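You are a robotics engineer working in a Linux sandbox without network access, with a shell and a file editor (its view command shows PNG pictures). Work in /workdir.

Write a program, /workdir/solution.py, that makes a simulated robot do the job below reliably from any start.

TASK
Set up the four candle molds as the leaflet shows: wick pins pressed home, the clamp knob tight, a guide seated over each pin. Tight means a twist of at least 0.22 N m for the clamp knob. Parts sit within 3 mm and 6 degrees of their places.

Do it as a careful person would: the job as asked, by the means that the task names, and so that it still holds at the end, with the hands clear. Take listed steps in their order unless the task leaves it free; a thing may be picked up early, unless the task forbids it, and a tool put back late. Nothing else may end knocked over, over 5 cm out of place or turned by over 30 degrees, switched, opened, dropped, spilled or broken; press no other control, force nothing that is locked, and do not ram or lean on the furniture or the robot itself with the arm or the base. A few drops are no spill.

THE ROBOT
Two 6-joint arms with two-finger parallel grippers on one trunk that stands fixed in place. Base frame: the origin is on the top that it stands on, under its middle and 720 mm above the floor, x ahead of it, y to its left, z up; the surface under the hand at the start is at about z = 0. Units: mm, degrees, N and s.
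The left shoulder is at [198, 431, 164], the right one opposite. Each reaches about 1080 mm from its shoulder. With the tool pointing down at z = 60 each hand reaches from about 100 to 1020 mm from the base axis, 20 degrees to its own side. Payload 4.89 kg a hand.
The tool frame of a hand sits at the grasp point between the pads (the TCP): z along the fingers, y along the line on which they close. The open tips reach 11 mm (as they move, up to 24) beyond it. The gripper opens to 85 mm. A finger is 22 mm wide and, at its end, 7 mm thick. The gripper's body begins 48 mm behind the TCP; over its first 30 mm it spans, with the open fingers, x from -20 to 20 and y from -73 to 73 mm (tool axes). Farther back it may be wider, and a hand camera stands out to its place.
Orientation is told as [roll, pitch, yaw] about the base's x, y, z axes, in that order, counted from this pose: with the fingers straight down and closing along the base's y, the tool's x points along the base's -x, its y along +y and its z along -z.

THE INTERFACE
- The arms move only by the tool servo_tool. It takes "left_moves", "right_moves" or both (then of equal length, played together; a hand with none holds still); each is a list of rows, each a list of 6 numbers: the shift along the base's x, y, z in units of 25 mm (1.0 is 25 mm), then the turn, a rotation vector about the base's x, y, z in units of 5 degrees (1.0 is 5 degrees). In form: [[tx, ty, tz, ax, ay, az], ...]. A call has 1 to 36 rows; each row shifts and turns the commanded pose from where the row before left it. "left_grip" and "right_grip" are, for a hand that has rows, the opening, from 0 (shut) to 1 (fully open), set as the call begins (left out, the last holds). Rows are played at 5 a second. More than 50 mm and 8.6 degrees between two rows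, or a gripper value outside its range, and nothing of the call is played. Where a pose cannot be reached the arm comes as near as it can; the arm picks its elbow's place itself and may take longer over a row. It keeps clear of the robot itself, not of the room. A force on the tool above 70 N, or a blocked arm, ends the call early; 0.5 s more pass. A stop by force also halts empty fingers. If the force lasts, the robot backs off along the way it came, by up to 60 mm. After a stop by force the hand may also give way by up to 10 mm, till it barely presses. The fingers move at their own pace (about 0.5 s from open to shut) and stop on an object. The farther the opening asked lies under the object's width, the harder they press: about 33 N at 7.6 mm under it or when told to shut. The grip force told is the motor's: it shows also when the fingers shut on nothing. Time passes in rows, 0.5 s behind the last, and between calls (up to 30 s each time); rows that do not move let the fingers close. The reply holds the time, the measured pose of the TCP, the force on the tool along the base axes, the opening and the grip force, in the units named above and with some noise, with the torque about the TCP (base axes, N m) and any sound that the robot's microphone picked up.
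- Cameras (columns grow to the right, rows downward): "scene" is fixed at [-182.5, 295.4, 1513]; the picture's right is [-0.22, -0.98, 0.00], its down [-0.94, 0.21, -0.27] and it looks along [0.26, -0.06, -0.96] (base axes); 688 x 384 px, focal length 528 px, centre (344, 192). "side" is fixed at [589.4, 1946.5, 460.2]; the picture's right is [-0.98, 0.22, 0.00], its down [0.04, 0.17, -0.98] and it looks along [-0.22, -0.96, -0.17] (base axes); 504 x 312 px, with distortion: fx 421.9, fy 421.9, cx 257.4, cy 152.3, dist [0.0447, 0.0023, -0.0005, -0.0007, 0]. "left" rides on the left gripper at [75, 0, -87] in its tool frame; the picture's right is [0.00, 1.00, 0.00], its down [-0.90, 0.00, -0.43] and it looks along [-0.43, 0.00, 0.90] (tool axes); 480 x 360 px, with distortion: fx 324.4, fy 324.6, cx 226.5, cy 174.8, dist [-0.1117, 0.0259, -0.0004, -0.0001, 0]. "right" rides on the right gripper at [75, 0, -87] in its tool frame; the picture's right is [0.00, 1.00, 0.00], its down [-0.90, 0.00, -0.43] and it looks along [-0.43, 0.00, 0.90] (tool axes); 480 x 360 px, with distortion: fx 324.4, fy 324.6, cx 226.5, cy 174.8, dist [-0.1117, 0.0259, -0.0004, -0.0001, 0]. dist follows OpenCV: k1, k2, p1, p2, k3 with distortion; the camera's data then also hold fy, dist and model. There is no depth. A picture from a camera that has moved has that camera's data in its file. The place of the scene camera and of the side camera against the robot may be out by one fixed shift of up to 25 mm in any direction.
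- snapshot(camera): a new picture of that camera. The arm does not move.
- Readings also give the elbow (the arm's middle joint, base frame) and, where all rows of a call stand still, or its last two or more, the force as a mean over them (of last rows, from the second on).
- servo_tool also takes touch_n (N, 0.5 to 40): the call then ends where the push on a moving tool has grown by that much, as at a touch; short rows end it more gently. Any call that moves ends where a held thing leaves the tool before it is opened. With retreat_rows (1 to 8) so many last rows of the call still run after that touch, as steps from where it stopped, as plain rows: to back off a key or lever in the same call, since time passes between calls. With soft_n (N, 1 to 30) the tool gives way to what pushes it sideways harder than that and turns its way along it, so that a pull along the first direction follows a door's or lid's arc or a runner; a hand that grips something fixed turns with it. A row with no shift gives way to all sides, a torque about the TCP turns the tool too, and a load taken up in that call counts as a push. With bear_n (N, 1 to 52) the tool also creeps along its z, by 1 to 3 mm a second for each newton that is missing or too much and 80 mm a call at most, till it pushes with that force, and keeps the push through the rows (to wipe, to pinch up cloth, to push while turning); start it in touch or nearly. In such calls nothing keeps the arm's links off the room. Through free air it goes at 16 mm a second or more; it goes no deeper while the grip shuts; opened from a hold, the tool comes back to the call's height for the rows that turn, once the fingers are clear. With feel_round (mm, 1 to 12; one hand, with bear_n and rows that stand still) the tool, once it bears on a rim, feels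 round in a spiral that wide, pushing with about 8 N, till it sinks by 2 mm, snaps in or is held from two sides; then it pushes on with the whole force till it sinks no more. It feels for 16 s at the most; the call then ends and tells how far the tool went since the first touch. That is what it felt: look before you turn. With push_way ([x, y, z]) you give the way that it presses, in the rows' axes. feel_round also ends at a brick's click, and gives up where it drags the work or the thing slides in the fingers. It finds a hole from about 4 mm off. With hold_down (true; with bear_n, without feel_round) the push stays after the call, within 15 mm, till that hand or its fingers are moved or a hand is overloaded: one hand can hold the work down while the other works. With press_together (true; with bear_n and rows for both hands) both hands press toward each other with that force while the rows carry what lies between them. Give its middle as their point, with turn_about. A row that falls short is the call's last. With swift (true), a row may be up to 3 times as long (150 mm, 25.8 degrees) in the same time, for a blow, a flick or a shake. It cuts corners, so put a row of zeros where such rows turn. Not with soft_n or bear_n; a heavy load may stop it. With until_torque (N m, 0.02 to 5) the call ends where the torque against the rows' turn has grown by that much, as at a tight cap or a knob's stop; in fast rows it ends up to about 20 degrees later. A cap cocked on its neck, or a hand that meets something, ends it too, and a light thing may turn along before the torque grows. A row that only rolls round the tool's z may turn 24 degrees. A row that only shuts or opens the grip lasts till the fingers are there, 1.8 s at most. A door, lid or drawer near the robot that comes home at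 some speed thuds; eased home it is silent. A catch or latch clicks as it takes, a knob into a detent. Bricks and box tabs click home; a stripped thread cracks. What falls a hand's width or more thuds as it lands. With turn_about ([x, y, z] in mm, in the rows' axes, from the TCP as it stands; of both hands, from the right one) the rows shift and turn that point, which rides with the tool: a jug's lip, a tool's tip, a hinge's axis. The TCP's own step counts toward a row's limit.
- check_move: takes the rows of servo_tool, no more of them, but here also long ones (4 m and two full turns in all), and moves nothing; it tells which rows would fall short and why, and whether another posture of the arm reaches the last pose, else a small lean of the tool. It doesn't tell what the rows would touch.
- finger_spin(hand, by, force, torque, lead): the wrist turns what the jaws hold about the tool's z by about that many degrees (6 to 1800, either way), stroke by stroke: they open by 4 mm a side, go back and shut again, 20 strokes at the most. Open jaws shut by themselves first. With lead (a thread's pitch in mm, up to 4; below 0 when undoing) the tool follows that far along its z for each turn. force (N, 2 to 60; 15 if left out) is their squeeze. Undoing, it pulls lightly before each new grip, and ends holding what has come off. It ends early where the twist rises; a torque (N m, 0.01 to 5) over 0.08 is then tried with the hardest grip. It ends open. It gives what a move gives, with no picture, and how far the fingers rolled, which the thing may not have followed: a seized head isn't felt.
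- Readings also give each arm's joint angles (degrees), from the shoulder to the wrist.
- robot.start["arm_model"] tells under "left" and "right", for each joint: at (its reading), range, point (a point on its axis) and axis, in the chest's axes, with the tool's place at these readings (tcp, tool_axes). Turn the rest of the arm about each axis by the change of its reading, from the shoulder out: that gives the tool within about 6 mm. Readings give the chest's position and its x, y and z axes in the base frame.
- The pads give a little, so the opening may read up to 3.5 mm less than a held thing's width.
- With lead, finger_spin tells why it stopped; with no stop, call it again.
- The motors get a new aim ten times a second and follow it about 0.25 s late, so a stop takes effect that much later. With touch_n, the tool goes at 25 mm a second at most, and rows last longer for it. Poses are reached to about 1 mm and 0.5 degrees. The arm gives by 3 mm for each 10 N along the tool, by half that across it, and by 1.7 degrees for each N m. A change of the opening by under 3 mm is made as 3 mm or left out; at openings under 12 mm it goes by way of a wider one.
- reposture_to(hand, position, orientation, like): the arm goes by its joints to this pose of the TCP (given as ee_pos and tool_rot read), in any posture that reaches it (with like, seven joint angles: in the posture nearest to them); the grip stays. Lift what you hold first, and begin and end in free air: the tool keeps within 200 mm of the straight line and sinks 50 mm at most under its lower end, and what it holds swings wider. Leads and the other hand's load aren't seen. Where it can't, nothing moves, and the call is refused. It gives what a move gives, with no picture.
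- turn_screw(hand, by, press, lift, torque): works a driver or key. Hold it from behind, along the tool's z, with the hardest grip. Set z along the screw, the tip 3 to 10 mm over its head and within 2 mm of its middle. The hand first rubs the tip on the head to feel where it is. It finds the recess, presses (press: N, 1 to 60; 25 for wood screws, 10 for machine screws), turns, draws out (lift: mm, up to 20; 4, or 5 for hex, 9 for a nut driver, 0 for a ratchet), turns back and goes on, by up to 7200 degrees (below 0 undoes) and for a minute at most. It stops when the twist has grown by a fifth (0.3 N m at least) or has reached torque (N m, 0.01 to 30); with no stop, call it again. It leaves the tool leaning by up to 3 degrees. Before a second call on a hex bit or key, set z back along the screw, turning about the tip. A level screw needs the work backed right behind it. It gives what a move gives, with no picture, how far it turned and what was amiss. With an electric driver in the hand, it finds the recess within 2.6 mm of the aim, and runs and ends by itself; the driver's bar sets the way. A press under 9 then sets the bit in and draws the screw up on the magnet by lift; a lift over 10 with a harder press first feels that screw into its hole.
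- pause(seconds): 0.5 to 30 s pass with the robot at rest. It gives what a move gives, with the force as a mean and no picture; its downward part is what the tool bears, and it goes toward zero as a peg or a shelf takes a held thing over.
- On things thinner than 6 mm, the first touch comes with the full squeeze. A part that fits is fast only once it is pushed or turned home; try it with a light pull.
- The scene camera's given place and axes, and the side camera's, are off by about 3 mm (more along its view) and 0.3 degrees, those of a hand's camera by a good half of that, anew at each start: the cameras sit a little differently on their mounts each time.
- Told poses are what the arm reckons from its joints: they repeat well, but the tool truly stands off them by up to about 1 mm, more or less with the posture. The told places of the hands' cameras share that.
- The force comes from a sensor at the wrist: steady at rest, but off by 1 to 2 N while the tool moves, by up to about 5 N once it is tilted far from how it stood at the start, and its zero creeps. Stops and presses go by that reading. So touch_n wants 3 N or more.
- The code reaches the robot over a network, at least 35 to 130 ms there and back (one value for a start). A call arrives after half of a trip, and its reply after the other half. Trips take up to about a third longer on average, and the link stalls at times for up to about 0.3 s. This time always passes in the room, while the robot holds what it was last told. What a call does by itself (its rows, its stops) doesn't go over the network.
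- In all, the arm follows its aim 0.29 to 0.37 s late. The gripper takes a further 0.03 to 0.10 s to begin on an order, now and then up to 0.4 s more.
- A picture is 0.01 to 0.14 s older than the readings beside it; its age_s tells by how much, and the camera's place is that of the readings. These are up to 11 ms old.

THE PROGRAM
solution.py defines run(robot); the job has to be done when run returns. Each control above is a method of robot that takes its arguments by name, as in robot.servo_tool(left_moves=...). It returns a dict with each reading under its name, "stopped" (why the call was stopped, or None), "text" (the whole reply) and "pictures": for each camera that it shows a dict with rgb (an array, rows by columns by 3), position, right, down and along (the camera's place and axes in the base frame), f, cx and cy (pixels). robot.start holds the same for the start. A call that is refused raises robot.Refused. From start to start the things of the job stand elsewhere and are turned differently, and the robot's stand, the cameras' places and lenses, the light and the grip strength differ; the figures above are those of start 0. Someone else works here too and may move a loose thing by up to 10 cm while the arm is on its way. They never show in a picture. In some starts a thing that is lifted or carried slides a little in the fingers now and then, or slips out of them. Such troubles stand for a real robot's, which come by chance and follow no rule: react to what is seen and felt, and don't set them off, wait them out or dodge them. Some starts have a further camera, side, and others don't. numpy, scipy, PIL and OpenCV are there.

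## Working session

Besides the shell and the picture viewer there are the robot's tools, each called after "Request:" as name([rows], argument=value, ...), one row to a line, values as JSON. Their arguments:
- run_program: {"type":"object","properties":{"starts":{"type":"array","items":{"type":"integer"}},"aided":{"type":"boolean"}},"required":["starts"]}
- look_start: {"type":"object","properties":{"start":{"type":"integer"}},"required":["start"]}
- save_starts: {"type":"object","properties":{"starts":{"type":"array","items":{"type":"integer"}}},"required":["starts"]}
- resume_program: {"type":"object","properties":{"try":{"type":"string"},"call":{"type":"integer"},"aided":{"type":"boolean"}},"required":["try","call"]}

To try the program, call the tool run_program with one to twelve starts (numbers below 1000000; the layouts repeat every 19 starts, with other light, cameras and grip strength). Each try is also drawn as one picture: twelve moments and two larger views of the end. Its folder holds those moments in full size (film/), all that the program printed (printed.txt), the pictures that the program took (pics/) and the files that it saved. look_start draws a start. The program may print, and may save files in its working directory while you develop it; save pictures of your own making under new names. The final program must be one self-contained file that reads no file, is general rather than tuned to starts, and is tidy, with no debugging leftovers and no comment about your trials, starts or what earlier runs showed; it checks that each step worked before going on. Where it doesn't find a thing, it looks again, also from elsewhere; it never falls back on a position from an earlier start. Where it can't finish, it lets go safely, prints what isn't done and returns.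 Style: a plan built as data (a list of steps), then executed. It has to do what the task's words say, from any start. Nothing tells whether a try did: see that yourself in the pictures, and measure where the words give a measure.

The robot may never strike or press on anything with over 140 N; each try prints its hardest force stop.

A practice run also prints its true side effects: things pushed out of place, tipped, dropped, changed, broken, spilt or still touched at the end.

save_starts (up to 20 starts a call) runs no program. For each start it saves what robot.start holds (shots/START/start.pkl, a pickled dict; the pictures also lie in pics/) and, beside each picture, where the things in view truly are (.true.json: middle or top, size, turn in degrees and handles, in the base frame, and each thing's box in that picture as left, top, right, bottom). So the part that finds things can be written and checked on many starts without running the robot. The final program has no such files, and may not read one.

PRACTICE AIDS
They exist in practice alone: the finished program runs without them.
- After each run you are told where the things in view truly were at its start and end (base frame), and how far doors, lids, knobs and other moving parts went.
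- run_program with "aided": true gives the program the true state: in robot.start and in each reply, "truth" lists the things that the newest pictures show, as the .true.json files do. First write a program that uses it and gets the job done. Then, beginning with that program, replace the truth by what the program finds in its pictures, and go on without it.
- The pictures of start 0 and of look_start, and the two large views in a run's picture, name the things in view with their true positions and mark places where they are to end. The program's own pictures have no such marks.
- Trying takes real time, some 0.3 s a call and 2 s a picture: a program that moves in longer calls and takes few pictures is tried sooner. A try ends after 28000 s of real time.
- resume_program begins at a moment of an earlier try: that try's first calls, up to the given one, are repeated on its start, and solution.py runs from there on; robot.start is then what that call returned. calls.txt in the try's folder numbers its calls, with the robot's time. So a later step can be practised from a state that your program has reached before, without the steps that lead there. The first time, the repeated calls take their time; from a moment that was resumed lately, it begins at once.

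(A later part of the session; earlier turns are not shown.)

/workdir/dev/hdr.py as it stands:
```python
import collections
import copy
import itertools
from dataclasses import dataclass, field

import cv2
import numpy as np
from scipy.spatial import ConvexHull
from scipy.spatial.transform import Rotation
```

Request:
run_program(starts=[10,12,7])

```text
start 10: the program ran to its end; ended at 366 s after 142 calls; force stops 0; side effects: none; picture: runs/025_start10/film.png
truly, at the start (base frame, mm): mold base middle [276.0, -112.0, 62.0], turned -90.0 degrees; rubber seal middle [89.0, -100.0, 12.0], turned -80.0 degrees; mold tube middle [414.0, 261.0, 38.0], turned 154.0 degrees; pin guide middle [202.0, -270.0, 10.0], turned 109.0 degrees; rubber seal middle [67.0, 292.0, 12.0], turned 153.0 degrees; mold tube middle [415.0, -185.0, 38.0], turned 93.0 degrees; pin guide middle [-7.0, -280.0, 10.0], turned -142.0 degrees; rubber seal middle [299.0, 83.0, 12.0], turned -14.0 degrees; mold tube middle [459.0, 169.0, 38.0], turned 79.0 degrees; pin guide middle [361.0, -284.0, 10.0], turned 88.0 degrees; rubber seal middle [244.0, 223.0, 12.0], turned -177.0 degrees; mold tube middle [279.0, 377.0, 38.0], turned 23.0 degrees; pin guide middle [12.0, -198.0, 10.0], turned 64.0 degrees; clamp plate middle [219.0, -594.0, 12.0], turned -108.0 degrees; wick pin middle [280.0, -259.0, 63.0], turned -79.0 degrees; clamp knob middle [490.0, -329.0, 13.0], turned -26.0 degrees
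truly, at the end (base frame, mm): mold base middle [276.0, -112.0, 62.0], turned -90.0 degrees; rubber seal middle [234.0, -70.0, 24.0], turned 146.0 degrees; mold tube middle [414.0, 261.0, 38.0], turned 154.0 degrees; pin guide middle [202.0, -270.0, 10.0], turned 109.0 degrees; rubber seal middle [319.0, -154.0, 24.0], turned 16.0 degrees; mold tube middle [415.0, -185.0, 38.0], turned 93.0 degrees; pin guide middle [-7.0, -280.0, 10.0], turned -142.0 degrees; rubber seal middle [318.0, -70.0, 24.0], turned 107.0 degrees; mold tube middle [459.0, 169.0, 38.0], turned 79.0 degrees; pin guide middle [361.0, -284.0, 10.0], turned 88.0 degrees; rubber seal middle [235.0, -155.0, 24.0], turned -69.0 degrees; mold tube middle [279.0, 377.0, 38.0], turned 23.0 degrees; pin guide middle [12.0, -198.0, 10.0], turned 64.0 degrees; clamp plate middle [219.0, -594.0, 12.0], turned -108.0 degrees; wick pin middle [280.0, -259.0, 63.0], turned -79.0 degrees; wick pin middle [287.0, -298.0, 63.0], turned -79.0 degrees
The four molds are set up.

start 12: the program ran to its end; ended at 539 s after 242 calls; force stops 0; side effects: none; picture: runs/025_start12/film.png
truly, at the start (base frame, mm): mold base middle [265.0, 235.0, 62.0], turned -86.0 degrees; rubber seal middle [327.0, 86.0, 12.0], turned 140.0 degrees; mold tube middle [513.0, 557.0, 38.0], turned -20.0 degrees; pin guide middle [369.0, -155.0, 10.0], turned -99.0 degrees; rubber seal middle [407.0, 308.0, 12.0], turned 7.0 degrees; mold tube middle [204.0, 483.0, 38.0], turned -112.0 degrees; pin guide middle [397.0, 185.0, 10.0], turned 66.0 degrees; rubber seal middle [141.0, 637.0, 12.0], turned 94.0 degrees; mold tube middle [436.0, 395.0, 38.0], turned -54.0 degrees; pin guide middle [495.0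, -152.0, 10.0], turned 139.0 degrees; rubber seal middle [325.0, 712.0, 12.0], turned -24.0 degrees; mold tube middle [304.0, 520.0, 38.0], turned 39.0 degrees; pin guide middle [130.0, -16.0, 10.0], turned -58.0 degrees; clamp plate middle [203.0, -248.0, 12.0], turned -168.0 degrees; wick pin middle [198.0, -1.0, 63.0], turned -90.0 degrees; clamp knob middle [401.0, 34.0, 13.0], turned 99.0 degrees
truly, at the end (base frame, mm): mold base middle [330.0, 213.0, 62.0], turned -81.0 degrees; rubber seal middle [282.0, 248.0, 24.0], turned -166.0 degrees; mold tube middle [513.0, 557.0, 38.0], turned -20.0 degrees; pin guide middle [369.0, -155.0, 10.0], turned -99.0 degrees; rubber seal middle [365.0, 261.0, 24.0], turned -4.0 degrees; mold tube middle [204.0, 483.0, 38.0], turned -112.0 degrees; pin guide middle [480.0, 61.0, 10.0], turned 60.0 degrees; rubber seal middle [379.0, 178.0, 24.0], turned 137.0 degrees; mold tube middle [436.0, 395.0, 38.0], turned -54.0 degrees; pin guide middle [495.0, -152.0, 10.0], turned 139.0 degrees; rubber seal middle [295.0, 165.0, 24.0], turned -14.0 degrees; mold tube middle [304.0, 520.0, 38.0], turned 39.0 degrees; pin guide middle [130.0, -16.0, 10.0], turned -58.0 degrees; clamp plate middle [203.0, -248.0, 12.0], turned -168.0 degrees; wick pin middle [198.0, -1.0, 63.0], turned -90.0 degrees; clamp knob middle [401.0, 34.0, 13.0], turned 99.0 degrees
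draw the base clear of the shoulders: the fingers did not close on the rubber seal
draw the base clear of the shoulders: it did not work
The four molds are set up.

start 7: the program ran to its end; ended at 177 s after 73 calls; force stops 0; side effects: none; picture: runs/025_start7/film.png
truly, at the start (base frame, mm): mold base middle [217.0, 222.0, 62.0], turned 6.0 degrees; rubber seal middle [386.0, 134.0, 12.0], turned 132.0 degrees; mold tube middle [424.0, 313.0, 38.0], turned -179.0 degrees; pin guide middle [103.0, 38.0, 10.0], turned 15.0 degrees; rubber seal middle [202.0, 389.0, 12.0], turned -106.0 degrees; mold tube middle [212.0, 484.0, 38.0], turned 134.0 degrees; pin guide middle [426.0, 63.0, 10.0], turned 167.0 degrees; rubber seal middle [451.0, 433.0, 12.0], turned 17.0 degrees; mold tube middle [179.0, 681.0, 38.0], turned -170.0 degrees; pin guide middle [310.0, 72.0, 10.0], turned -68.0 degrees; rubber seal middle [334.0, 406.0, 12.0], turned 70.0 degrees; mold tube middle [400.0, 574.0, 38.0], turned -123.0 degrees; pin guide middle [367.0, -182.0, 10.0], turned -112.0 degrees; clamp plate middle [98.0, -207.0, 12.0], turned -18.0 degrees; wick pin middle [211.0, -64.0, 63.0], turned -90.0 degrees; clamp knob middle [30.0, 115.0, 13.0], turned 158.0 degrees
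truly, at the end (base frame, mm): mold base middle [233.0, 199.0, 62.0], turned 3.0 degrees; rubber seal middle [386.0, 134.0, 12.0], turned 132.0 degrees; mold tube middle [424.0, 313.0, 38.0], turned -179.0 degrees; pin guide middle [103.0, 38.0, 10.0], turned 15.0 degrees; rubber seal middle [202.0, 389.0, 12.0], turned -106.0 degrees; mold tube middle [212.0, 484.0, 38.0], turned 134.0 degrees; pin guide middle [426.0, 63.0, 10.0], turned 167.0 degrees; rubber seal middle [451.0, 433.0, 12.0], turned 17.0 degrees; mold tube middle [179.0, 681.0, 38.0], turned -170.0 degrees; pin guide middle [310.0, 72.0, 10.0], turned -68.0 degrees; rubber seal middle [334.0, 406.0, 12.0], turned 70.0 degrees; mold tube middle [400.0, 574.0, 38.0], turned -123.0 degrees; pin guide middle [367.0, -182.0, 10.0], turned -112.0 degrees; clamp plate middle [98.0, -207.0, 12.0], turned -18.0 degrees; wick pin middle [212.0, 56.0, 63.0], turned -90.0 degrees; wick pin middle [211.0, 16.0, 63.0], turned -90.0 degrees
draw the base clear of the shoulders: it did not work
draw the base clear of the shoulders: it did not work
draw the base clear of the shoulders: it did not work
Not done: draw the base clear of the shoulders; seat seal 1; seat seal 2; seat seal 3; seat seal 4
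```

```bash
cd /workdir; ls; ls src dev runs | head -100; wc -l src/*; cat dev/build.sh dev/lg.sh
```

```text
dev
pics
runs
shots
solution.py
src
start0
dev:
a.png
b.png
build.sh
c.png
chk.py
col.py
d.png
d1.py
d2.py
devlog.py
dims1.py
dims2.py
dims3.py
e1.py
e2.py
e3.py
e4.py
e5.py
e6.py
e7.py
e8.py
f_base.png
f_guide.png
f_guide8.png
f_knob.png
f_plate.png
f_plate8.png
f_rack.png
f_seal.png
f_seal8.png
f_tube.png
f_tube8.png
fit0.py
hdr.py
k.py
kin0.py
l2.py
layouts.pkl
layouts.py
left.png
lg.sh
lib.py
lib0.py
m8.pkl
m8_left.npy
m8_right.npy
mont.py
off.py
ortho.py
ov0.png
ov1.png
ov2.png
ov3.png
overview.py
prof.py
right.png
rv.py
sd.py
sd2.py
smoke.py
st.py
sv.py
sv2.py
t1.py
t2.py
t3.py
t4.py
t5.py
t_seal.py
things.py
util.py
why.py
why2.py
x0.py
x1.py

runs:
002_start1
003_start1
004_start1
005_start8
006_start8
007_start8
008_start6
009_start8
010_start8
011_start8
012_start8
013_start8
014_start8
015_start8
016_start8
017_start8
018_start8
019_start8
020_start0
020_start1
020_start2
020_start3
  158 src/00_geometry.py
  115 src/10_kinematics.py
  327 src/20_vision.py
  188 src/30_parts.py
  219 src/40_arms.py
  113 src/50_finding.py
  142 src/60_bench.py
  144 src/65_search.py
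  248 src/70_handling.py
   55 src/75_room.py
  114 src/80_fitting.py
   62 src/90_plan.py
 1885 total
#!/bin/bash
# usage: build.sh [final] [extra files...]
cd /workdir
python3 - "$@" <<'PY'
import sys,glob
parts=[open(f).read().strip('\n') for f in sorted(glob.glob('src/*.py'))]
head=open('dev/hdr.py').read().strip('\n')
body='\n\n\n'.join(parts)+'\n'
lib=head+'\n\n\n'+open('dev/devlog.py').read()+'\n\n'+body
open('dev/lib.py','w').write(lib)
if sys.argv[1:]==['final']:
    open('solution.py','w').write(head+'\n\n\n'+''.join(l for l in body.splitlines(True) if not l.rstrip().endswith('#dev')))
else:
    open('solution.py','w').write(lib+''.join('\n\n'+open(f).read() for f in sys.argv[1:]))
PY
#!/bin/bash
# lg.sh rundir [from-regex] [lines]
grep -av "as much as\|force on the tool\|^   sighting\|^   ends\|^left_\|^right_\|^chest\|^clock\|^stopped\|^$" /workdir/runs/$1/log.txt | cut -c1-210 | awk '/^  \[v/{printf "%s",$1; next}{print}' | awk -v r="${2:-.}" -v n="${3:-1000}" '!on && $0~r{on=1} on && c++<n'
```

```bash
cd /workdir; cat src/00_geometry.py src/10_kinematics.py src/20_vision.py
```

```text
# ---------------------------------------------------------------------------
# Geometry. Poses are 4 x 4 matrices in mm; angles are in degrees.
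# ---------------------------------------------------------------------------

UP = np.array([0.0, 0.0, 1.0])
TOOL_DOWN = np.diag([-1.0, 1.0, -1.0, 1.0])


def shift(x=0.0, y=0.0, z=0.0):
    pose = np.eye(4)
    pose[:3, 3] = x, y, z
    return pose


def turn(x=0.0, y=0.0, z=0.0):
    """The pose turned by the rotation vector (x, y, z)."""
    pose = np.eye(4)
    pose[:3, :3] = cv2.Rodrigues(np.radians([x, y, z], dtype=float))[0]
    return pose


def inverse(pose):
    return np.linalg.inv(pose)


def apply(pose, points):
    return np.asarray(points, float) @ pose[:3, :3].T + pose[:3, 3]


def place_of(pose):
    return pose[..., :3, 3]


def yaw_of(pose):
    return np.degrees(np.arctan2(pose[1, 0], pose[0, 0]))


def tilt_of(pose):
    return np.degrees(np.arccos(np.clip(pose[2, 2], -1.0, 1.0)))


def rotation_between(start, end):
    """The rotation vector, in base axes, that leads from one pose to another."""
    return Rotation.from_matrix(end[:3, :3] @ start[:3, :3].T).as_rotvec(degrees=True)


def wrap(angle, period=360.0):
    return (angle + period / 2) % period - period / 2


def length(vector):
    return np.linalg.norm(vector, axis=-1)


def apart(first, second):
    """The level distance between two poses."""
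    return float(length((place_of(first) - place_of(second))[:2]))


def aligned(pose, like, period):
    """The pose turned about its z by the multiple of a period, or by any angle if that is 0, that is most like another."""
    off = inverse(pose) @ like
    angle = np.degrees(np.arctan2(off[1, 0] - off[0, 1], off[0, 0] + off[1, 1]))
    return pose @ turn(z=angle - wrap(angle, period) if period else angle)


def tool_at(x, y, z, yaw=0.0, lean=0.0):
    """A tool pose; lean swings the tool about the line on which the fingers close."""
    return shift(x, y, z) @ turn(z=yaw) @ turn(y=lean) @ TOOL_DOWN


def straight(start, end):
    """A leg: the function that gives the poses at shares of the way, here of the straight one."""
    offset, rotation = place_of(end) - place_of(start), rotation_between(start, end)

    def leg(shares):
        poses = np.tile(np.eye(4), (len(shares), 1, 1))
        poses[:, :3, :3] = Rotation.from_rotvec(np.outer(shares, rotation), degrees=True).as_matrix() @ start[:3, :3]
        poses[:, :3, 3] = place_of(start) + np.outer(shares, offset)
        return poses
    return leg


def along(leg, step, swing, eased=False):
    """Poses on a leg, both ends included, no more than step and swing apart."""
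    probe = leg(np.linspace(0.0, 1.0, 13))
    cosines = (np.einsum("nij,nij->n", probe[1:, :3, :3], probe[:-1, :3, :3]) - 1) / 2
    effort = 12 * max(length(np.diff(place_of(probe), axis=0)).max() / step,
                      np.degrees(np.arccos(np.clip(cosines.min(), -1, 1))) / swing)
    shares = np.linspace(0.0, 1.0, max(1, int(np.ceil(effort * (1.5 if eased else 1.0)))) + 1)
    return leg(shares * shares * (3 - 2 * shares) if eased else shares)


def circle(radius, z, x=0.0, y=0.0, corners=40):
    angle = np.arange(corners) * 2 * np.pi / corners
    return np.c_[x + radius * np.cos(angle), y + radius * np.sin(angle), np.full(corners, float(z))]


def drum(radius, low, high, top_radius=None, x=0.0, y=0.0):
    return np.r_[circle(radius, low, x, y), circle(top_radius or radius, high, x, y)]


def brick(xs, ys, zs):
    return np.array([(x, y, z) for z in zs for x in xs for y in ys], float)


def beads(start, end, radius, count):
    """A row of spheres (x, y, z, radius)."""
    return np.c_[np.linspace(start, end, count), np.full(count, float(radius))]


@dataclass
class Block:
    """An obstacle: a box around its pose's origin, widened in its own x and y by a radius."""
    pose: np.ndarray
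    half: tuple
    radius: float = 0.0

    @property
    def corners(self):
        return apply(self.pose, brick((-1, 1), (-1, 1), (-1, 1)) * np.add(self.half, (self.radius, self.radius, 0)))


def block(pose, xs, ys, zs, radius=0.0):
    spans = np.array([xs, ys, zs], float)
    return Block(pose @ shift(*spans.mean(1)), tuple((spans[:, 1] - spans[:, 0]) / 2), radius)


def post(pose, radius, low, high):
    return block(pose, (0, 0), (0, 0), (low, high), radius)


def gap_to_blocks(spheres, blocks, horizon=60.0):
    """The least distance between spheres (..., 4) and blocks, up to the horizon."""
    spheres = spheres.reshape(-1, 4)
    least = horizon
    for item in blocks:
        extent = np.abs(item.pose[:3, :3]) @ (np.array(item.half) + [item.radius, item.radius, 0.0])
        near = spheres[spheres[:, 2] - spheres[:, 3] < item.pose[2, 3] + extent[2] + least]
        near = near[(np.abs(near[:, :2] - item.pose[:2, 3]) - near[:, 3:] < extent[:2] + least).all(1)]
        if len(near):
            out = np.abs((near[:, :3] - item.pose[:3, 3]) @ item.pose[:3, :3]) - item.half
            side = length(np.maximum(out[:, :2], 0)) + np.minimum(out[:, :2].max(1), 0) - item.radius
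            both = np.c_[side, out[:, 2]]
            gaps = length(np.maximum(both, 0)) + np.minimum(both.max(1), 0) - near[:, 3]
            least = min(least, gaps.min())
            if least < 0:
                break
    return least


def gap_between(first, second):
    """The least distance between two sets of spheres (poses, n, 4), pose by pose."""
    ones, others = first[..., :3], second[..., :3]
    squares = (ones ** 2).sum(-1)[:, :, None] + (others ** 2).sum(-1)[:, None] - 2 * ones @ others.swapaxes(1, 2)
    return ((np.sqrt(np.abs(squares)) - second[:, None, :, 3]).min(2) - first[..., 3]).min()


# ---------------------------------------------------------------------------
# The arms. A posture is (heading, reach, height, pitch, roll, twist): the
# first joint, the wrist's place in the arm's plane, the tool's lean within
# and out of that plane, and the last joint. The left arm mirrors the right.
# ---------------------------------------------------------------------------

UPPER_ARM, FOREARM, WRIST_ASIDE, WRIST_AHEAD, WRIST_TO_TCP = 425.0, 392.0, 134.0, 100.0, 242.0
JOINT_RANGES = np.array([(-165, -90, 20, -60, -62, -171), (165, 107, 161, 265, 62, 171)])
FULL_OPENING = 85.0


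def tip_depth(opening):
    """How far the finger tips reach beyond the TCP at this opening."""
    return float(np.sqrt(57.0 ** 2 - (opening / 2 - 5.0) ** 2)) - 32.5


def hand_spheres(opening):
    """Spheres in the tool frame that cover the fingers, the gripper's body and its camera."""
    tip, inner = tip_depth(opening), opening / 2
    rows = [beads((0, 0, -128), (0, 0, -100), 41, 2), beads((0, -24, -70), (0, 24, -70), 25, 3),
            beads((82, 0, -103), (82, 0, -103), 27, 1), beads((45, 0, -128), (62, 0, -118), 15, 2)]
    for side in (-1, 1):
        for out, back, radius, count in ((3.5, 3.5, 4, 4), (5, 12, 5, 3), (7, 22, 7.5, 2), (9, 34, 9, 2),
                                         (11, 46, 12, 2), (22, 52, 10, 2)):
            edge = (11 if back < 40 else 17) - radius + 0.5
            y = side * (inner + out)
            rows.append(beads((-edge, y, tip - back), (edge, y, tip - back), radius, count))
        knuckle = side * (44 + 0.18 * opening)
        rows.append(beads((-7, knuckle, -62), (7, knuckle, -62), 16, 2))
        rows.append(beads((-5, knuckle * 0.9, -84), (5, knuckle * 0.9, -84), 17, 2))
    return np.vstack(rows)


def carried(poses, spheres):
    """Spheres given in the tool frame, at each of the tool poses."""
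    centres = np.einsum("nij,kj->nki", poses[:, :3, :3], spheres[:, :3]) + poses[:, None, :3, 3]
    return np.concatenate([centres, np.broadcast_to(spheres[:, 3:], centres.shape[:2] + (1,))], 2)


class Kinematics:
    def __init__(self, shoulder):
        self.shoulder = np.array(shoulder, float)
        self.mirror = np.array([1.0, -np.sign(shoulder[1]), 1.0])

    def postures(self, poses):
        """The postures for tool poses; NaN where the wrist is too near the first axis."""
        poses = np.reshape(poses, (-1, 4, 4))
        tool_x, tool_z = poses[:, :3, 0] * self.mirror, poses[:, :3, 2] * self.mirror
        wrist = (place_of(poses) - self.shoulder) * self.mirror - WRIST_TO_TCP * tool_z
        square = (wrist[:, :2] ** 2).sum(1) - WRIST_ASIDE ** 2
        reach = np.sqrt(np.where(square > 0, square, np.nan))
        heading = np.arctan2(wrist[:, 1], wrist[:, 0]) - np.arctan2(WRIST_ASIDE, reach)
        ahead, aside = self._plane(heading)
        link = np.cross(tool_z, aside)
        link /= length(link)[:, None]
        pitch = np.arctan2(-link[:, 2], (link * ahead).sum(1))
        roll = -np.arcsin(np.clip((tool_z * aside).sum(1), -1, 1))
        twist = np.arctan2((tool_x * np.cross(link, tool_z)).sum(1), -(tool_x * link).sum(1))
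        return np.c_[wrap(np.degrees(heading)), reach, wrist[:, 2], np.degrees(np.c_[pitch, roll, twist])]

    @staticmethod
    def _plane(heading):
        cos, sin = np.cos(heading), np.sin(heading)
        return np.c_[cos, sin, 0 * cos], np.c_[-sin, cos, 0 * cos]

    def _frames(self, postures):
        heading, pitch, roll, twist = np.radians(postures[:, [0, 3, 4, 5]]).T[:, :, None]
        ahead, aside = self._plane(heading[:, 0])
        link = np.cos(pitch) * ahead - np.sin(pitch) * UP
        tool_z = -np.cos(roll) * (np.sin(pitch) * ahead + np.cos(pitch) * UP) - np.sin(roll) * aside
        tool_x = -np.cos(twist) * link + np.sin(twist) * np.cross(link, tool_z)
        wrist = postures[:, 1:2] * ahead + postures[:, 2:3] * UP + WRIST_ASIDE * aside
        return ahead, aside, link, tool_x, tool_z, wrist

    def poses(self, postures):
        _, _, _, tool_x, tool_z, wrist = self._frames(np.reshape(postures, (-1, 6)))
        poses = np.tile(np.eye(4), (len(wrist), 1, 1))
        poses[:, :3, 0], poses[:, :3, 2] = tool_x * self.mirror, tool_z * self.mirror
        poses[:, :3, 1] = np.cross(poses[:, :3, 2], poses[:, :3, 0])
        poses[:, :3, 3] = (wrist + WRIST_TO_TCP * tool_z) * self.mirror + self.shoulder
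        return poses

    def links(self, postures, checked=True):
        """Spheres (postures, n, 4) on the column, upper arm, forearm and wrist; None beyond the joints."""
        postures = np.reshape(postures, (-1, 6))
        if not np.isfinite(postures).all():
            return None
        ahead, aside, link, _, tool_z, wrist = self._frames(postures)
        end = wrist - WRIST_AHEAD * link - WRIST_ASIDE * aside
        out, high = (end * ahead).sum(1), end[:, 2]
        bend = np.arccos(np.clip((out ** 2 + high ** 2 - UPPER_ARM ** 2 - FOREARM ** 2)
                                 / (2 * UPPER_ARM * FOREARM), -1, 1))
        lift = np.arctan2(out, high) - np.arctan2(FOREARM * np.sin(bend), UPPER_ARM + FOREARM * np.cos(bend))
        joints = np.c_[postures[:, 0], np.degrees(np.c_[lift, bend, lift + bend]), postures[:, 4:]]
        joints[:, 3] -= postures[:, 3]
        if checked and ((joints < JOINT_RANGES[0]) | (joints > JOINT_RANGES[1])).any():
            return None
        elbow = UPPER_ARM * (np.sin(lift)[:, None] * ahead + np.cos(lift)[:, None] * UP)
        zero = 0 * elbow

        def rod(start, stop, radius, count):
            centres = np.linspace(start, stop, count, axis=1) * self.mirror + self.shoulder
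            return np.concatenate([centres, np.full(centres.shape[:2] + (1,), float(radius))], 2)

        return {
            "column": rod(zero - 130 * UP, zero + 15 * UP, 62, 5),
            "upper arm": np.concatenate([rod(75 * aside, 156 * aside, 62, 3),
                                         rod(138 * aside, elbow + 138 * aside, 51, 11)[:, 1:-1],
                                         rod(elbow + 15 * aside, elbow + 145 * aside, 62, 4)], 1),
            "forearm": rod(elbow + 7 * aside, end + 7 * aside, 42, 11)[:, 1:],
            "wrist": np.concatenate([rod(end - 15 * aside, end + 100 * aside, 42, 4),
                                     rod(wrist - 115 * link, wrist - 35 * link, 42, 3),
                                     rod(wrist - 15 * tool_z, wrist + 75 * tool_z, 42, 3)], 1)}


# ---------------------------------------------------------------------------
# Pictures, and fitting a shape's edges to them.
# ---------------------------------------------------------------------------

# Weights on a picture's colours, once these are divided by the table's colour.
CHANNELS = {"dark": (-1 / 3, -1 / 3, -1 / 3), "light": (1 / 3, 1 / 3, 1 / 3), "either": (1 / 3, 1 / 3, 1 / 3),
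            "red": (1, -1, 0), "yellow": (0.5, 0.5, -1), "green": (-1, 1, 0), "wood": (1, 0, -1),
            "slate": (-2.3, -0.3, 2), "paper": (0, 0, 1), "shaded": (1 / 9, 1 / 9, 1 / 9)}
TABLE_TINT = np.array([0.05, -0.205])


def ramp(values, start, end):
    return np.clip((values - start) / (end - start), 0.0, 1.0)


def coolness(red, blue, light):
    """How much bluer than the table a pixel is, beyond what glare makes it."""
    return blue - red - 0.1 * ramp(light, 1.0, 1.3)


# How much a pixel looks like a material, from its red and blue tints and its brightness.
MATERIALS = {
    "table": lambda red, blue, light: (ramp(np.hypot(red, blue), 0.2, 0.14) * ramp(light, 0.3, 0.45)
                                       * ramp(coolness(red, blue, light), 0.07, 0.02)),
    "red": lambda red, blue, light: ramp(red, 0.42, 0.62),
    "yellow": lambda red, blue, light: ramp(blue + 1.5 * red, -0.14, -0.28) * ramp(red, -0.2, -0.1),
    "green": lambda red, blue, light: ramp(red, -0.22, -0.38) * ramp(blue, 0.05, -0.05),
    "slate": lambda red, blue, light: ramp(blue - red, 0.2, 0.32) * ramp(blue, 0.05, 0.12),
    "black": lambda red, blue, light: ramp(light, 0.52, 0.38) * ramp(abs(red), 0.4, 0.3),
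    "wood": lambda red, blue, light: ramp(red - blue, 0.22, 0.36) * ramp(abs(blue + 1.5 * red - 0.2), 0.45, 0.3),
    "metal": lambda red, blue, light: (ramp(coolness(red, blue, light), 0.02, 0.07)
                                       * ramp(blue - red, 0.34, 0.24) * ramp(light, 0.3, 0.45)),
    "hollow": lambda red, blue, light: ramp(light, 0.8, 0.5) * ramp(abs(blue - red), 0.36, 0.24),
    "paper": lambda red, blue, light: ramp(blue - red, 0.035, 0.08) * ramp(light, 0.55, 0.7)}


def camera_pose(picture):
    left, _, right = np.linalg.svd(np.array([picture["right"], picture["down"], picture["along"]], float).T)
    pose = shift(*picture["position"])
    pose[:3, :3] = left @ right
    return pose


def tints_of(colours):
    """The logarithms of red and blue against green, which shade leaves alone."""
    return np.log((colours[..., ::2] + 0.02) / (colours[..., 1:2] + 0.02))


def table_tint(picture):
    """The commonest bright beige of a picture, which is the table under this camera's cast."""
    colours = cv2.blur(picture["rgb"].astype(np.float32) / 170, (5, 5))[::3, ::3].reshape(-1, 3)
    tints = tints_of(colours[colours.mean(1) > 0.5])
    tint = TABLE_TINT
    for width in (0.16, 0.1, 0.06, 0.04):
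        near = tints[length(tints - tint) < width]
        tint = np.median(near, 0) if len(near) > 50 else tint
    return tint


class View:
    """A picture with its camera, its colours taken against the table's."""

    def __init__(self, picture, tint, mount=np.eye(4)):
        self.pose = camera_pose(picture) @ mount
        self.focal = np.array([picture["f"], picture.get("fy", picture["f"])], float)
        self.centre = np.array([picture["cx"], picture["cy"]], float)
        self.distortion = np.array(picture.get("dist", np.zeros(5)), float)
        colours = picture["rgb"].astype(np.float32) / (170 * np.exp([tint[0], 0, tint[1]])).astype(np.float32)
        coarse = cv2.blur(colours, (3, 3))[::3, ::3]
        table = coarse.mean(2)[(length(tints_of(coarse)) < 0.06) & (coarse.mean(2) > 0.45)]
        self.colours = colours / np.float32(np.percentile(table, 60) if len(table) > 200 else 1.0)
        self.size = np.array(colours.shape[1::-1])
        self.blind = np.zeros(colours.shape[:2], np.uint8)
        self.materials = {}

    @property
    def eye(self):
        return place_of(self.pose)

    def channel(self, name):
        return self.colours @ np.array(CHANNELS[name], np.float32)

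    def material(self, name):
        if name not in self.materials:
            colours = cv2.GaussianBlur(self.colours, (0, 0), 0.7)
            self.materials[name] = MATERIALS[name](*np.moveaxis(tints_of(colours), 2, 0), colours.mean(2))
        return self.materials[name]

    def local(self, points):
        return (np.asarray(points, float) - self.eye) @ self.pose[:3, :3]

    def lens(self, local):
        """Pixels of points in the camera's frame; what is far outside the field stays outside."""
        flat = local[..., :2] / np.maximum(local[..., 2:], 1e-3)
        flat = flat / np.maximum(length(flat)[..., None] / 3.0, 1.0)
        x, y = flat[..., 0], flat[..., 1]
        k1, k2, p1, p2, k3 = self.distortion
        r = np.minimum(x * x + y * y, 2.0)
        gain = 1 + r * (k1 + r * (k2 + r * k3))
        return np.stack([x * gain + 2 * p1 * x * y + p2 * (r + 2 * x * x),
                         y * gain + p1 * (r + 2 * y * y) + 2 * p2 * x * y], -1) * self.focal + self.centre

    def pixels(self, points):
        return self.lens(self.local(points))

    def on_level(self, pixels, z):
        """Where the rays of pixels meet the height z; NaN for those that don't."""
        matrix = np.array([[self.focal[0], 0, self.centre[0]], [0, self.focal[1], self.centre[1]], [0, 0, 1]])
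        flat = cv2.undistortPoints(np.reshape(pixels, (-1, 1, 2)).astype(float), matrix, self.distortion)[:, 0]
        rays = np.c_[flat, np.ones(len(flat))] @ self.pose[:3, :3].T
        return self.eye + rays * ((z - self.eye[2]) / np.where(rays[:, 2] < -0.05, rays[:, 2], np.nan))[:, None]

    def shows(self, pixels, border=3):
        inside = ((pixels >= border) & (pixels < self.size - 1 - border)).all(-1)
        columns, rows = np.moveaxis(np.clip(pixels, 0, self.size - 1).round().astype(int), -1, 0)
        return inside & (self.blind[rows, columns] == 0)

    def read(self, image, pixels):
        """An image's values at pixels (rows, columns, 2), between its own."""
        return cv2.remap(image, pixels.astype(np.float32), None, cv2.INTER_CUBIC, borderMode=cv2.BORDER_REPLICATE)

    def silhouette(self, bodies, grow=0):
        """The mask of convex bodies, each given by its corners in the base frame."""
        mask = np.zeros_like(self.blind)
        for corners in bodies:
            local = self.local(corners)
            local = local[local[:, 2] > 10]
            if len(local) >= 3:
                flat = np.c_[local[:, :2] / local[:, 2:], np.ones(len(local))]
                hull = flat[cv2.convexHull(flat[:, :2].astype(np.float32), returnPoints=False)[:, 0]]
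                outline = np.linspace(hull, np.roll(hull, -1, 0), 6, endpoint=False, axis=1).reshape(-1, 3)
                cv2.fillPoly(mask, [np.round(self.lens(outline) * 8).astype(np.int32)], 1, shift=3)
        return cv2.dilate(mask, np.ones((2 * grow + 1,) * 2, np.uint8)) if grow else mask

    def without(self, mask):
        """The same picture with more of it left out."""
        view = copy.copy(self)
        view.blind = self.blind | mask
        return view


class Solid:
    """A convex body; its outline stands out in the channel, or it only hides things."""

    def __init__(self, corners, channel=None):
        self.corners, self.channel = np.asarray(corners, float), channel
        self.planes = np.unique(ConvexHull(self.corners).equations.round(5), axis=0)

    def entered(self, eye, points, inset):
        """How far along the rays from the eye to the points the body begins; inf where they miss it."""
        room = -(self.planes[:, :3] @ eye + self.planes[:, 3] + inset)
        slope = (points - eye) @ self.planes[:, :3].T
        share = room / np.where(np.abs(slope) < 1e-9, 1e-9, slope)
        first = np.where(slope < 0, share, -np.inf).max(1)
        return np.where(first < np.where(slope >= 0, share, np.inf).min(1), first, np.inf)


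@dataclass
class Rim:
    """A level circle whose inside stands out in a channel, or only where it is seen through the bore's other end."""
    radius: float
    centre: tuple
    channel: str
    other_end: float = None

    @property
    def corners(self):
        return circle(self.radius, self.centre[2], *self.centre[:2])

    def in_sight(self, eye, points):
        if self.other_end is None:
            return np.ones(len(points), bool)
        crossing = eye + (points - eye) * (self.other_end - eye[2]) / (self.centre[2] - eye[2])
        return length(crossing[:, :2] - self.centre[:2]) < self.radius


def bore(radius, x, y, low, high, channel):
    return [Rim(radius, (x, y, low), channel, high), Rim(radius, (x, y, high), channel, low)]


@dataclass
class Shape:
    solids: list
    rims: list = field(default_factory=list)

    def __add__(self, other):
        return Shape(self.solids + other.solids, self.rims + other.rims)

    def moved(self, pose):
        """The shape at a pose; for its rims' sake, that has to be an upright one."""
        rise = pose[2, 3]
        return Shape([Solid(apply(pose, solid.corners), solid.channel) for solid in self.solids],
                     [Rim(rim.radius, apply(pose, rim.centre), rim.channel, rim.other_end and rim.other_end + rise)
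                      for rim in self.rims])

    def hiding(self):
        """The shape without edges of its own."""
        return Shape([Solid(solid.corners) for solid in self.solids])

    def bodies(self, pose):
        return [apply(pose, solid.corners) for solid in self.solids]

    def mask(self, pose, view, grow=3):
        """What it hides of a picture."""
        mask = view.silhouette(self.bodies(pose), grow)
        bores = [rim for rim in self.rims if rim.other_end is not None]
        for ends in zip(bores[::2], bores[1::2]):
            through = np.minimum(*(view.silhouette([apply(pose, rim.corners)]) for rim in ends))
            mask &= 1 - cv2.erode(through, np.ones((2 * grow + 1,) * 2, np.uint8))
        return mask

    def edges(self, pose, view, spacing=3.0):
        """For each outline and rim: points on its visible stretches, their tangents (own frame), its channel."""
        eye = apply(inverse(pose), view.eye)
        for owner in [solid for solid in self.solids if solid.channel] + self.rims:
            corners, is_rim = owner.corners, isinstance(owner, Rim)
            local = view.local(apply(pose, corners))
            if local[:, 2].min() < 15:
                continue
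            flat = (local[:, :2] / local[:, 2:] * view.focal).astype(np.float32)
            order = np.arange(len(flat)) if is_rim else cv2.convexHull(flat, returnPoints=False)[:, 0]
            if cv2.contourArea(flat[order], oriented=True) < 0:
                order = order[::-1]
            following = np.roll(order, -1)
            spans = length(flat[following] - flat[order]).astype(float)
            ends = np.cumsum(spans)
            marks = np.arange(spacing / 2, ends[-1], max(spacing, ends[-1] / 400))
            side = np.searchsorted(ends, marks)
            tangents = (corners[following] - corners[order])[side]
            points = corners[following][side] - tangents * ((ends[side] - marks) / spans[side])[:, None]
            keep = owner.in_sight(eye, points) if is_rim else np.ones(len(points), bool)
            for solid in self.solids:
                if not is_rim and solid is not owner and solid.channel == owner.channel:
                    keep &= solid.entered(eye, points, -0.3) == np.inf
                elif solid is not owner and not (is_rim and owner.other_end is not None and solid.channel):
                    keep &= solid.entered(eye, points, 0.3) >= 0.999
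            if keep.any():
                yield points[keep], tangents[keep], owner.channel


@dataclass
class Fit:
    pose: np.ndarray
    match: float            # the share of the visible edges that lie on the picture's edges
    seen: float             # the share of the edges that the pictures could show
    mount: np.ndarray       # the correction of the camera's place, where that was fitted too

    def good(self, match=0.6, seen=0.3):
        return self.match >= match and self.seen >= seen


def nearest_edges(shape, pose, view, reach):
    """Pairs the shape's edge points with the picture's edges within so many pixels across them."""
    found, total = [], 0
    steps = np.arange(-reach - 1.5, reach + 1.6, 0.5)
    for points, tangents, channel in shape.edges(pose, view):
        total += len(points)
        pixels = view.pixels(apply(pose, points))
        keep = view.shows(pixels)
        if not keep.any():
            continue
        points, pixels = points[keep], pixels[keep]
        along = view.pixels(apply(pose, points + 1e-3 * tangents[keep])) - pixels
        along /= length(along)[:, None] + 1e-12
        outward = np.c_[along[:, 1], -along[:, 0]]
        image = view.channel(channel)
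        across = pixels[:, None] + steps[:, None] * outward[:, None]
        profile = sum(view.read(image, across + aside * along[:, None]) for aside in (-1, 0, 1)) / 3
        drop = profile[:, :-2] - profile[:, 2:]
        drop = (drop[:, :-2] + 2 * drop[:, 1:-1] + drop[:, 2:]) / 4
        drop = np.abs(drop) if channel in ("either", "shaded") else drop
        peaks = (drop[:, 1:-1] >= drop[:, :-2]) & (drop[:, 1:-1] >= drop[:, 2:])
        merit = peaks * drop[:, 1:-1] * np.exp(-0.5 * (steps[3:-3] / reach) ** 2)
        best, rows = merit.argmax(1) + 1, np.arange(len(points))
        before, peak, after = drop[rows, best - 1], drop[rows, best], drop[rows, best + 1]
        offset = steps[best + 2] + 0.25 * (before - after) / np.minimum(before - 2 * peak + after, -1e-6)
        weight = np.where(merit.max(1) > 0, np.clip((peak - 0.008) / 0.04, 0, 1), 0)
        found.append((points, pixels + outward * np.clip(offset, -reach, reach)[:, None], outward, weight))
    if not found:
        return np.zeros((0, 3)), np.zeros((0, 2)), np.zeros((0, 2)), np.zeros(0), total
    return (*map(np.concatenate, zip(*found)), total)


def fit_shape(shape, guess, views, slack, reaches=(8, 4, 2, 2), pivot=None, mount_slack=(0,) * 6):
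    """Moves a shape till its edges lie on those of the pictures.

    slack says how far it may shift along and turn about the axes of pivot (by default the base's axes at
    the shape's origin); mount_slack the same for the camera on its mount.
    """
    pivot = shift(*place_of(guess)) if pivot is None else pivot
    relative = inverse(pivot) @ guess
    spread = np.array([*slack, *mount_slack, 0.3], float)
    free = np.nonzero(spread)[0]
    values = np.zeros(13)

    def state(values):
        return (pivot @ shift(*values[:3]) @ turn(*values[3:6]) @ relative,
                shift(*values[6:9]) @ turn(*values[9:12]))

    def misses(values, pairs):
        pose, mount = state(values)
        return np.concatenate([
            ((view.lens(apply(inverse(view.pose @ mount) @ pose, points)) - edges) * outward).sum(1) + values[12]
            for view, (points, edges, outward, _, _) in zip(views, pairs)])

    for reach in reaches:
        pose, mount = state(values)
        remounted = [copy.copy(view) for view in views]
        for view in remounted:
            view.pose = view.pose @ mount
        pairs = [nearest_edges(shape, pose, view, reach) for view in remounted]
        strength = np.concatenate([pair[3] for pair in pairs])
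        if strength.sum() < 5:
            return Fit(pose, 0.0, len(strength) / max(1, sum(pair[4] for pair in pairs)), mount)
        miss = misses(values, pairs)
        slopes = np.stack([(misses(values + 0.01 * np.eye(13)[i], pairs) - miss) / 0.01 for i in free], 1)
        step = np.zeros(len(free))
        for width in (1.0, 0.5, 0.3, 0.25, 0.25):
            weight = strength / (1 + ((miss + slopes @ step) / (reach * width)) ** 2)
            normal = slopes.T @ (slopes * weight[:, None]) + np.diag(spread[free] ** -2.0)
            step = -np.linalg.solve(normal, slopes.T @ (weight * miss) + values[free] / spread[free] ** 2)
        values[free] += step
    hits = (np.abs(misses(values, pairs)) < 1.0) & (strength > 0.15)
    pose, mount = state(values)
    return Fit(pose, float(hits.mean()), len(hits) / sum(pair[4] for pair in pairs), mount)
```

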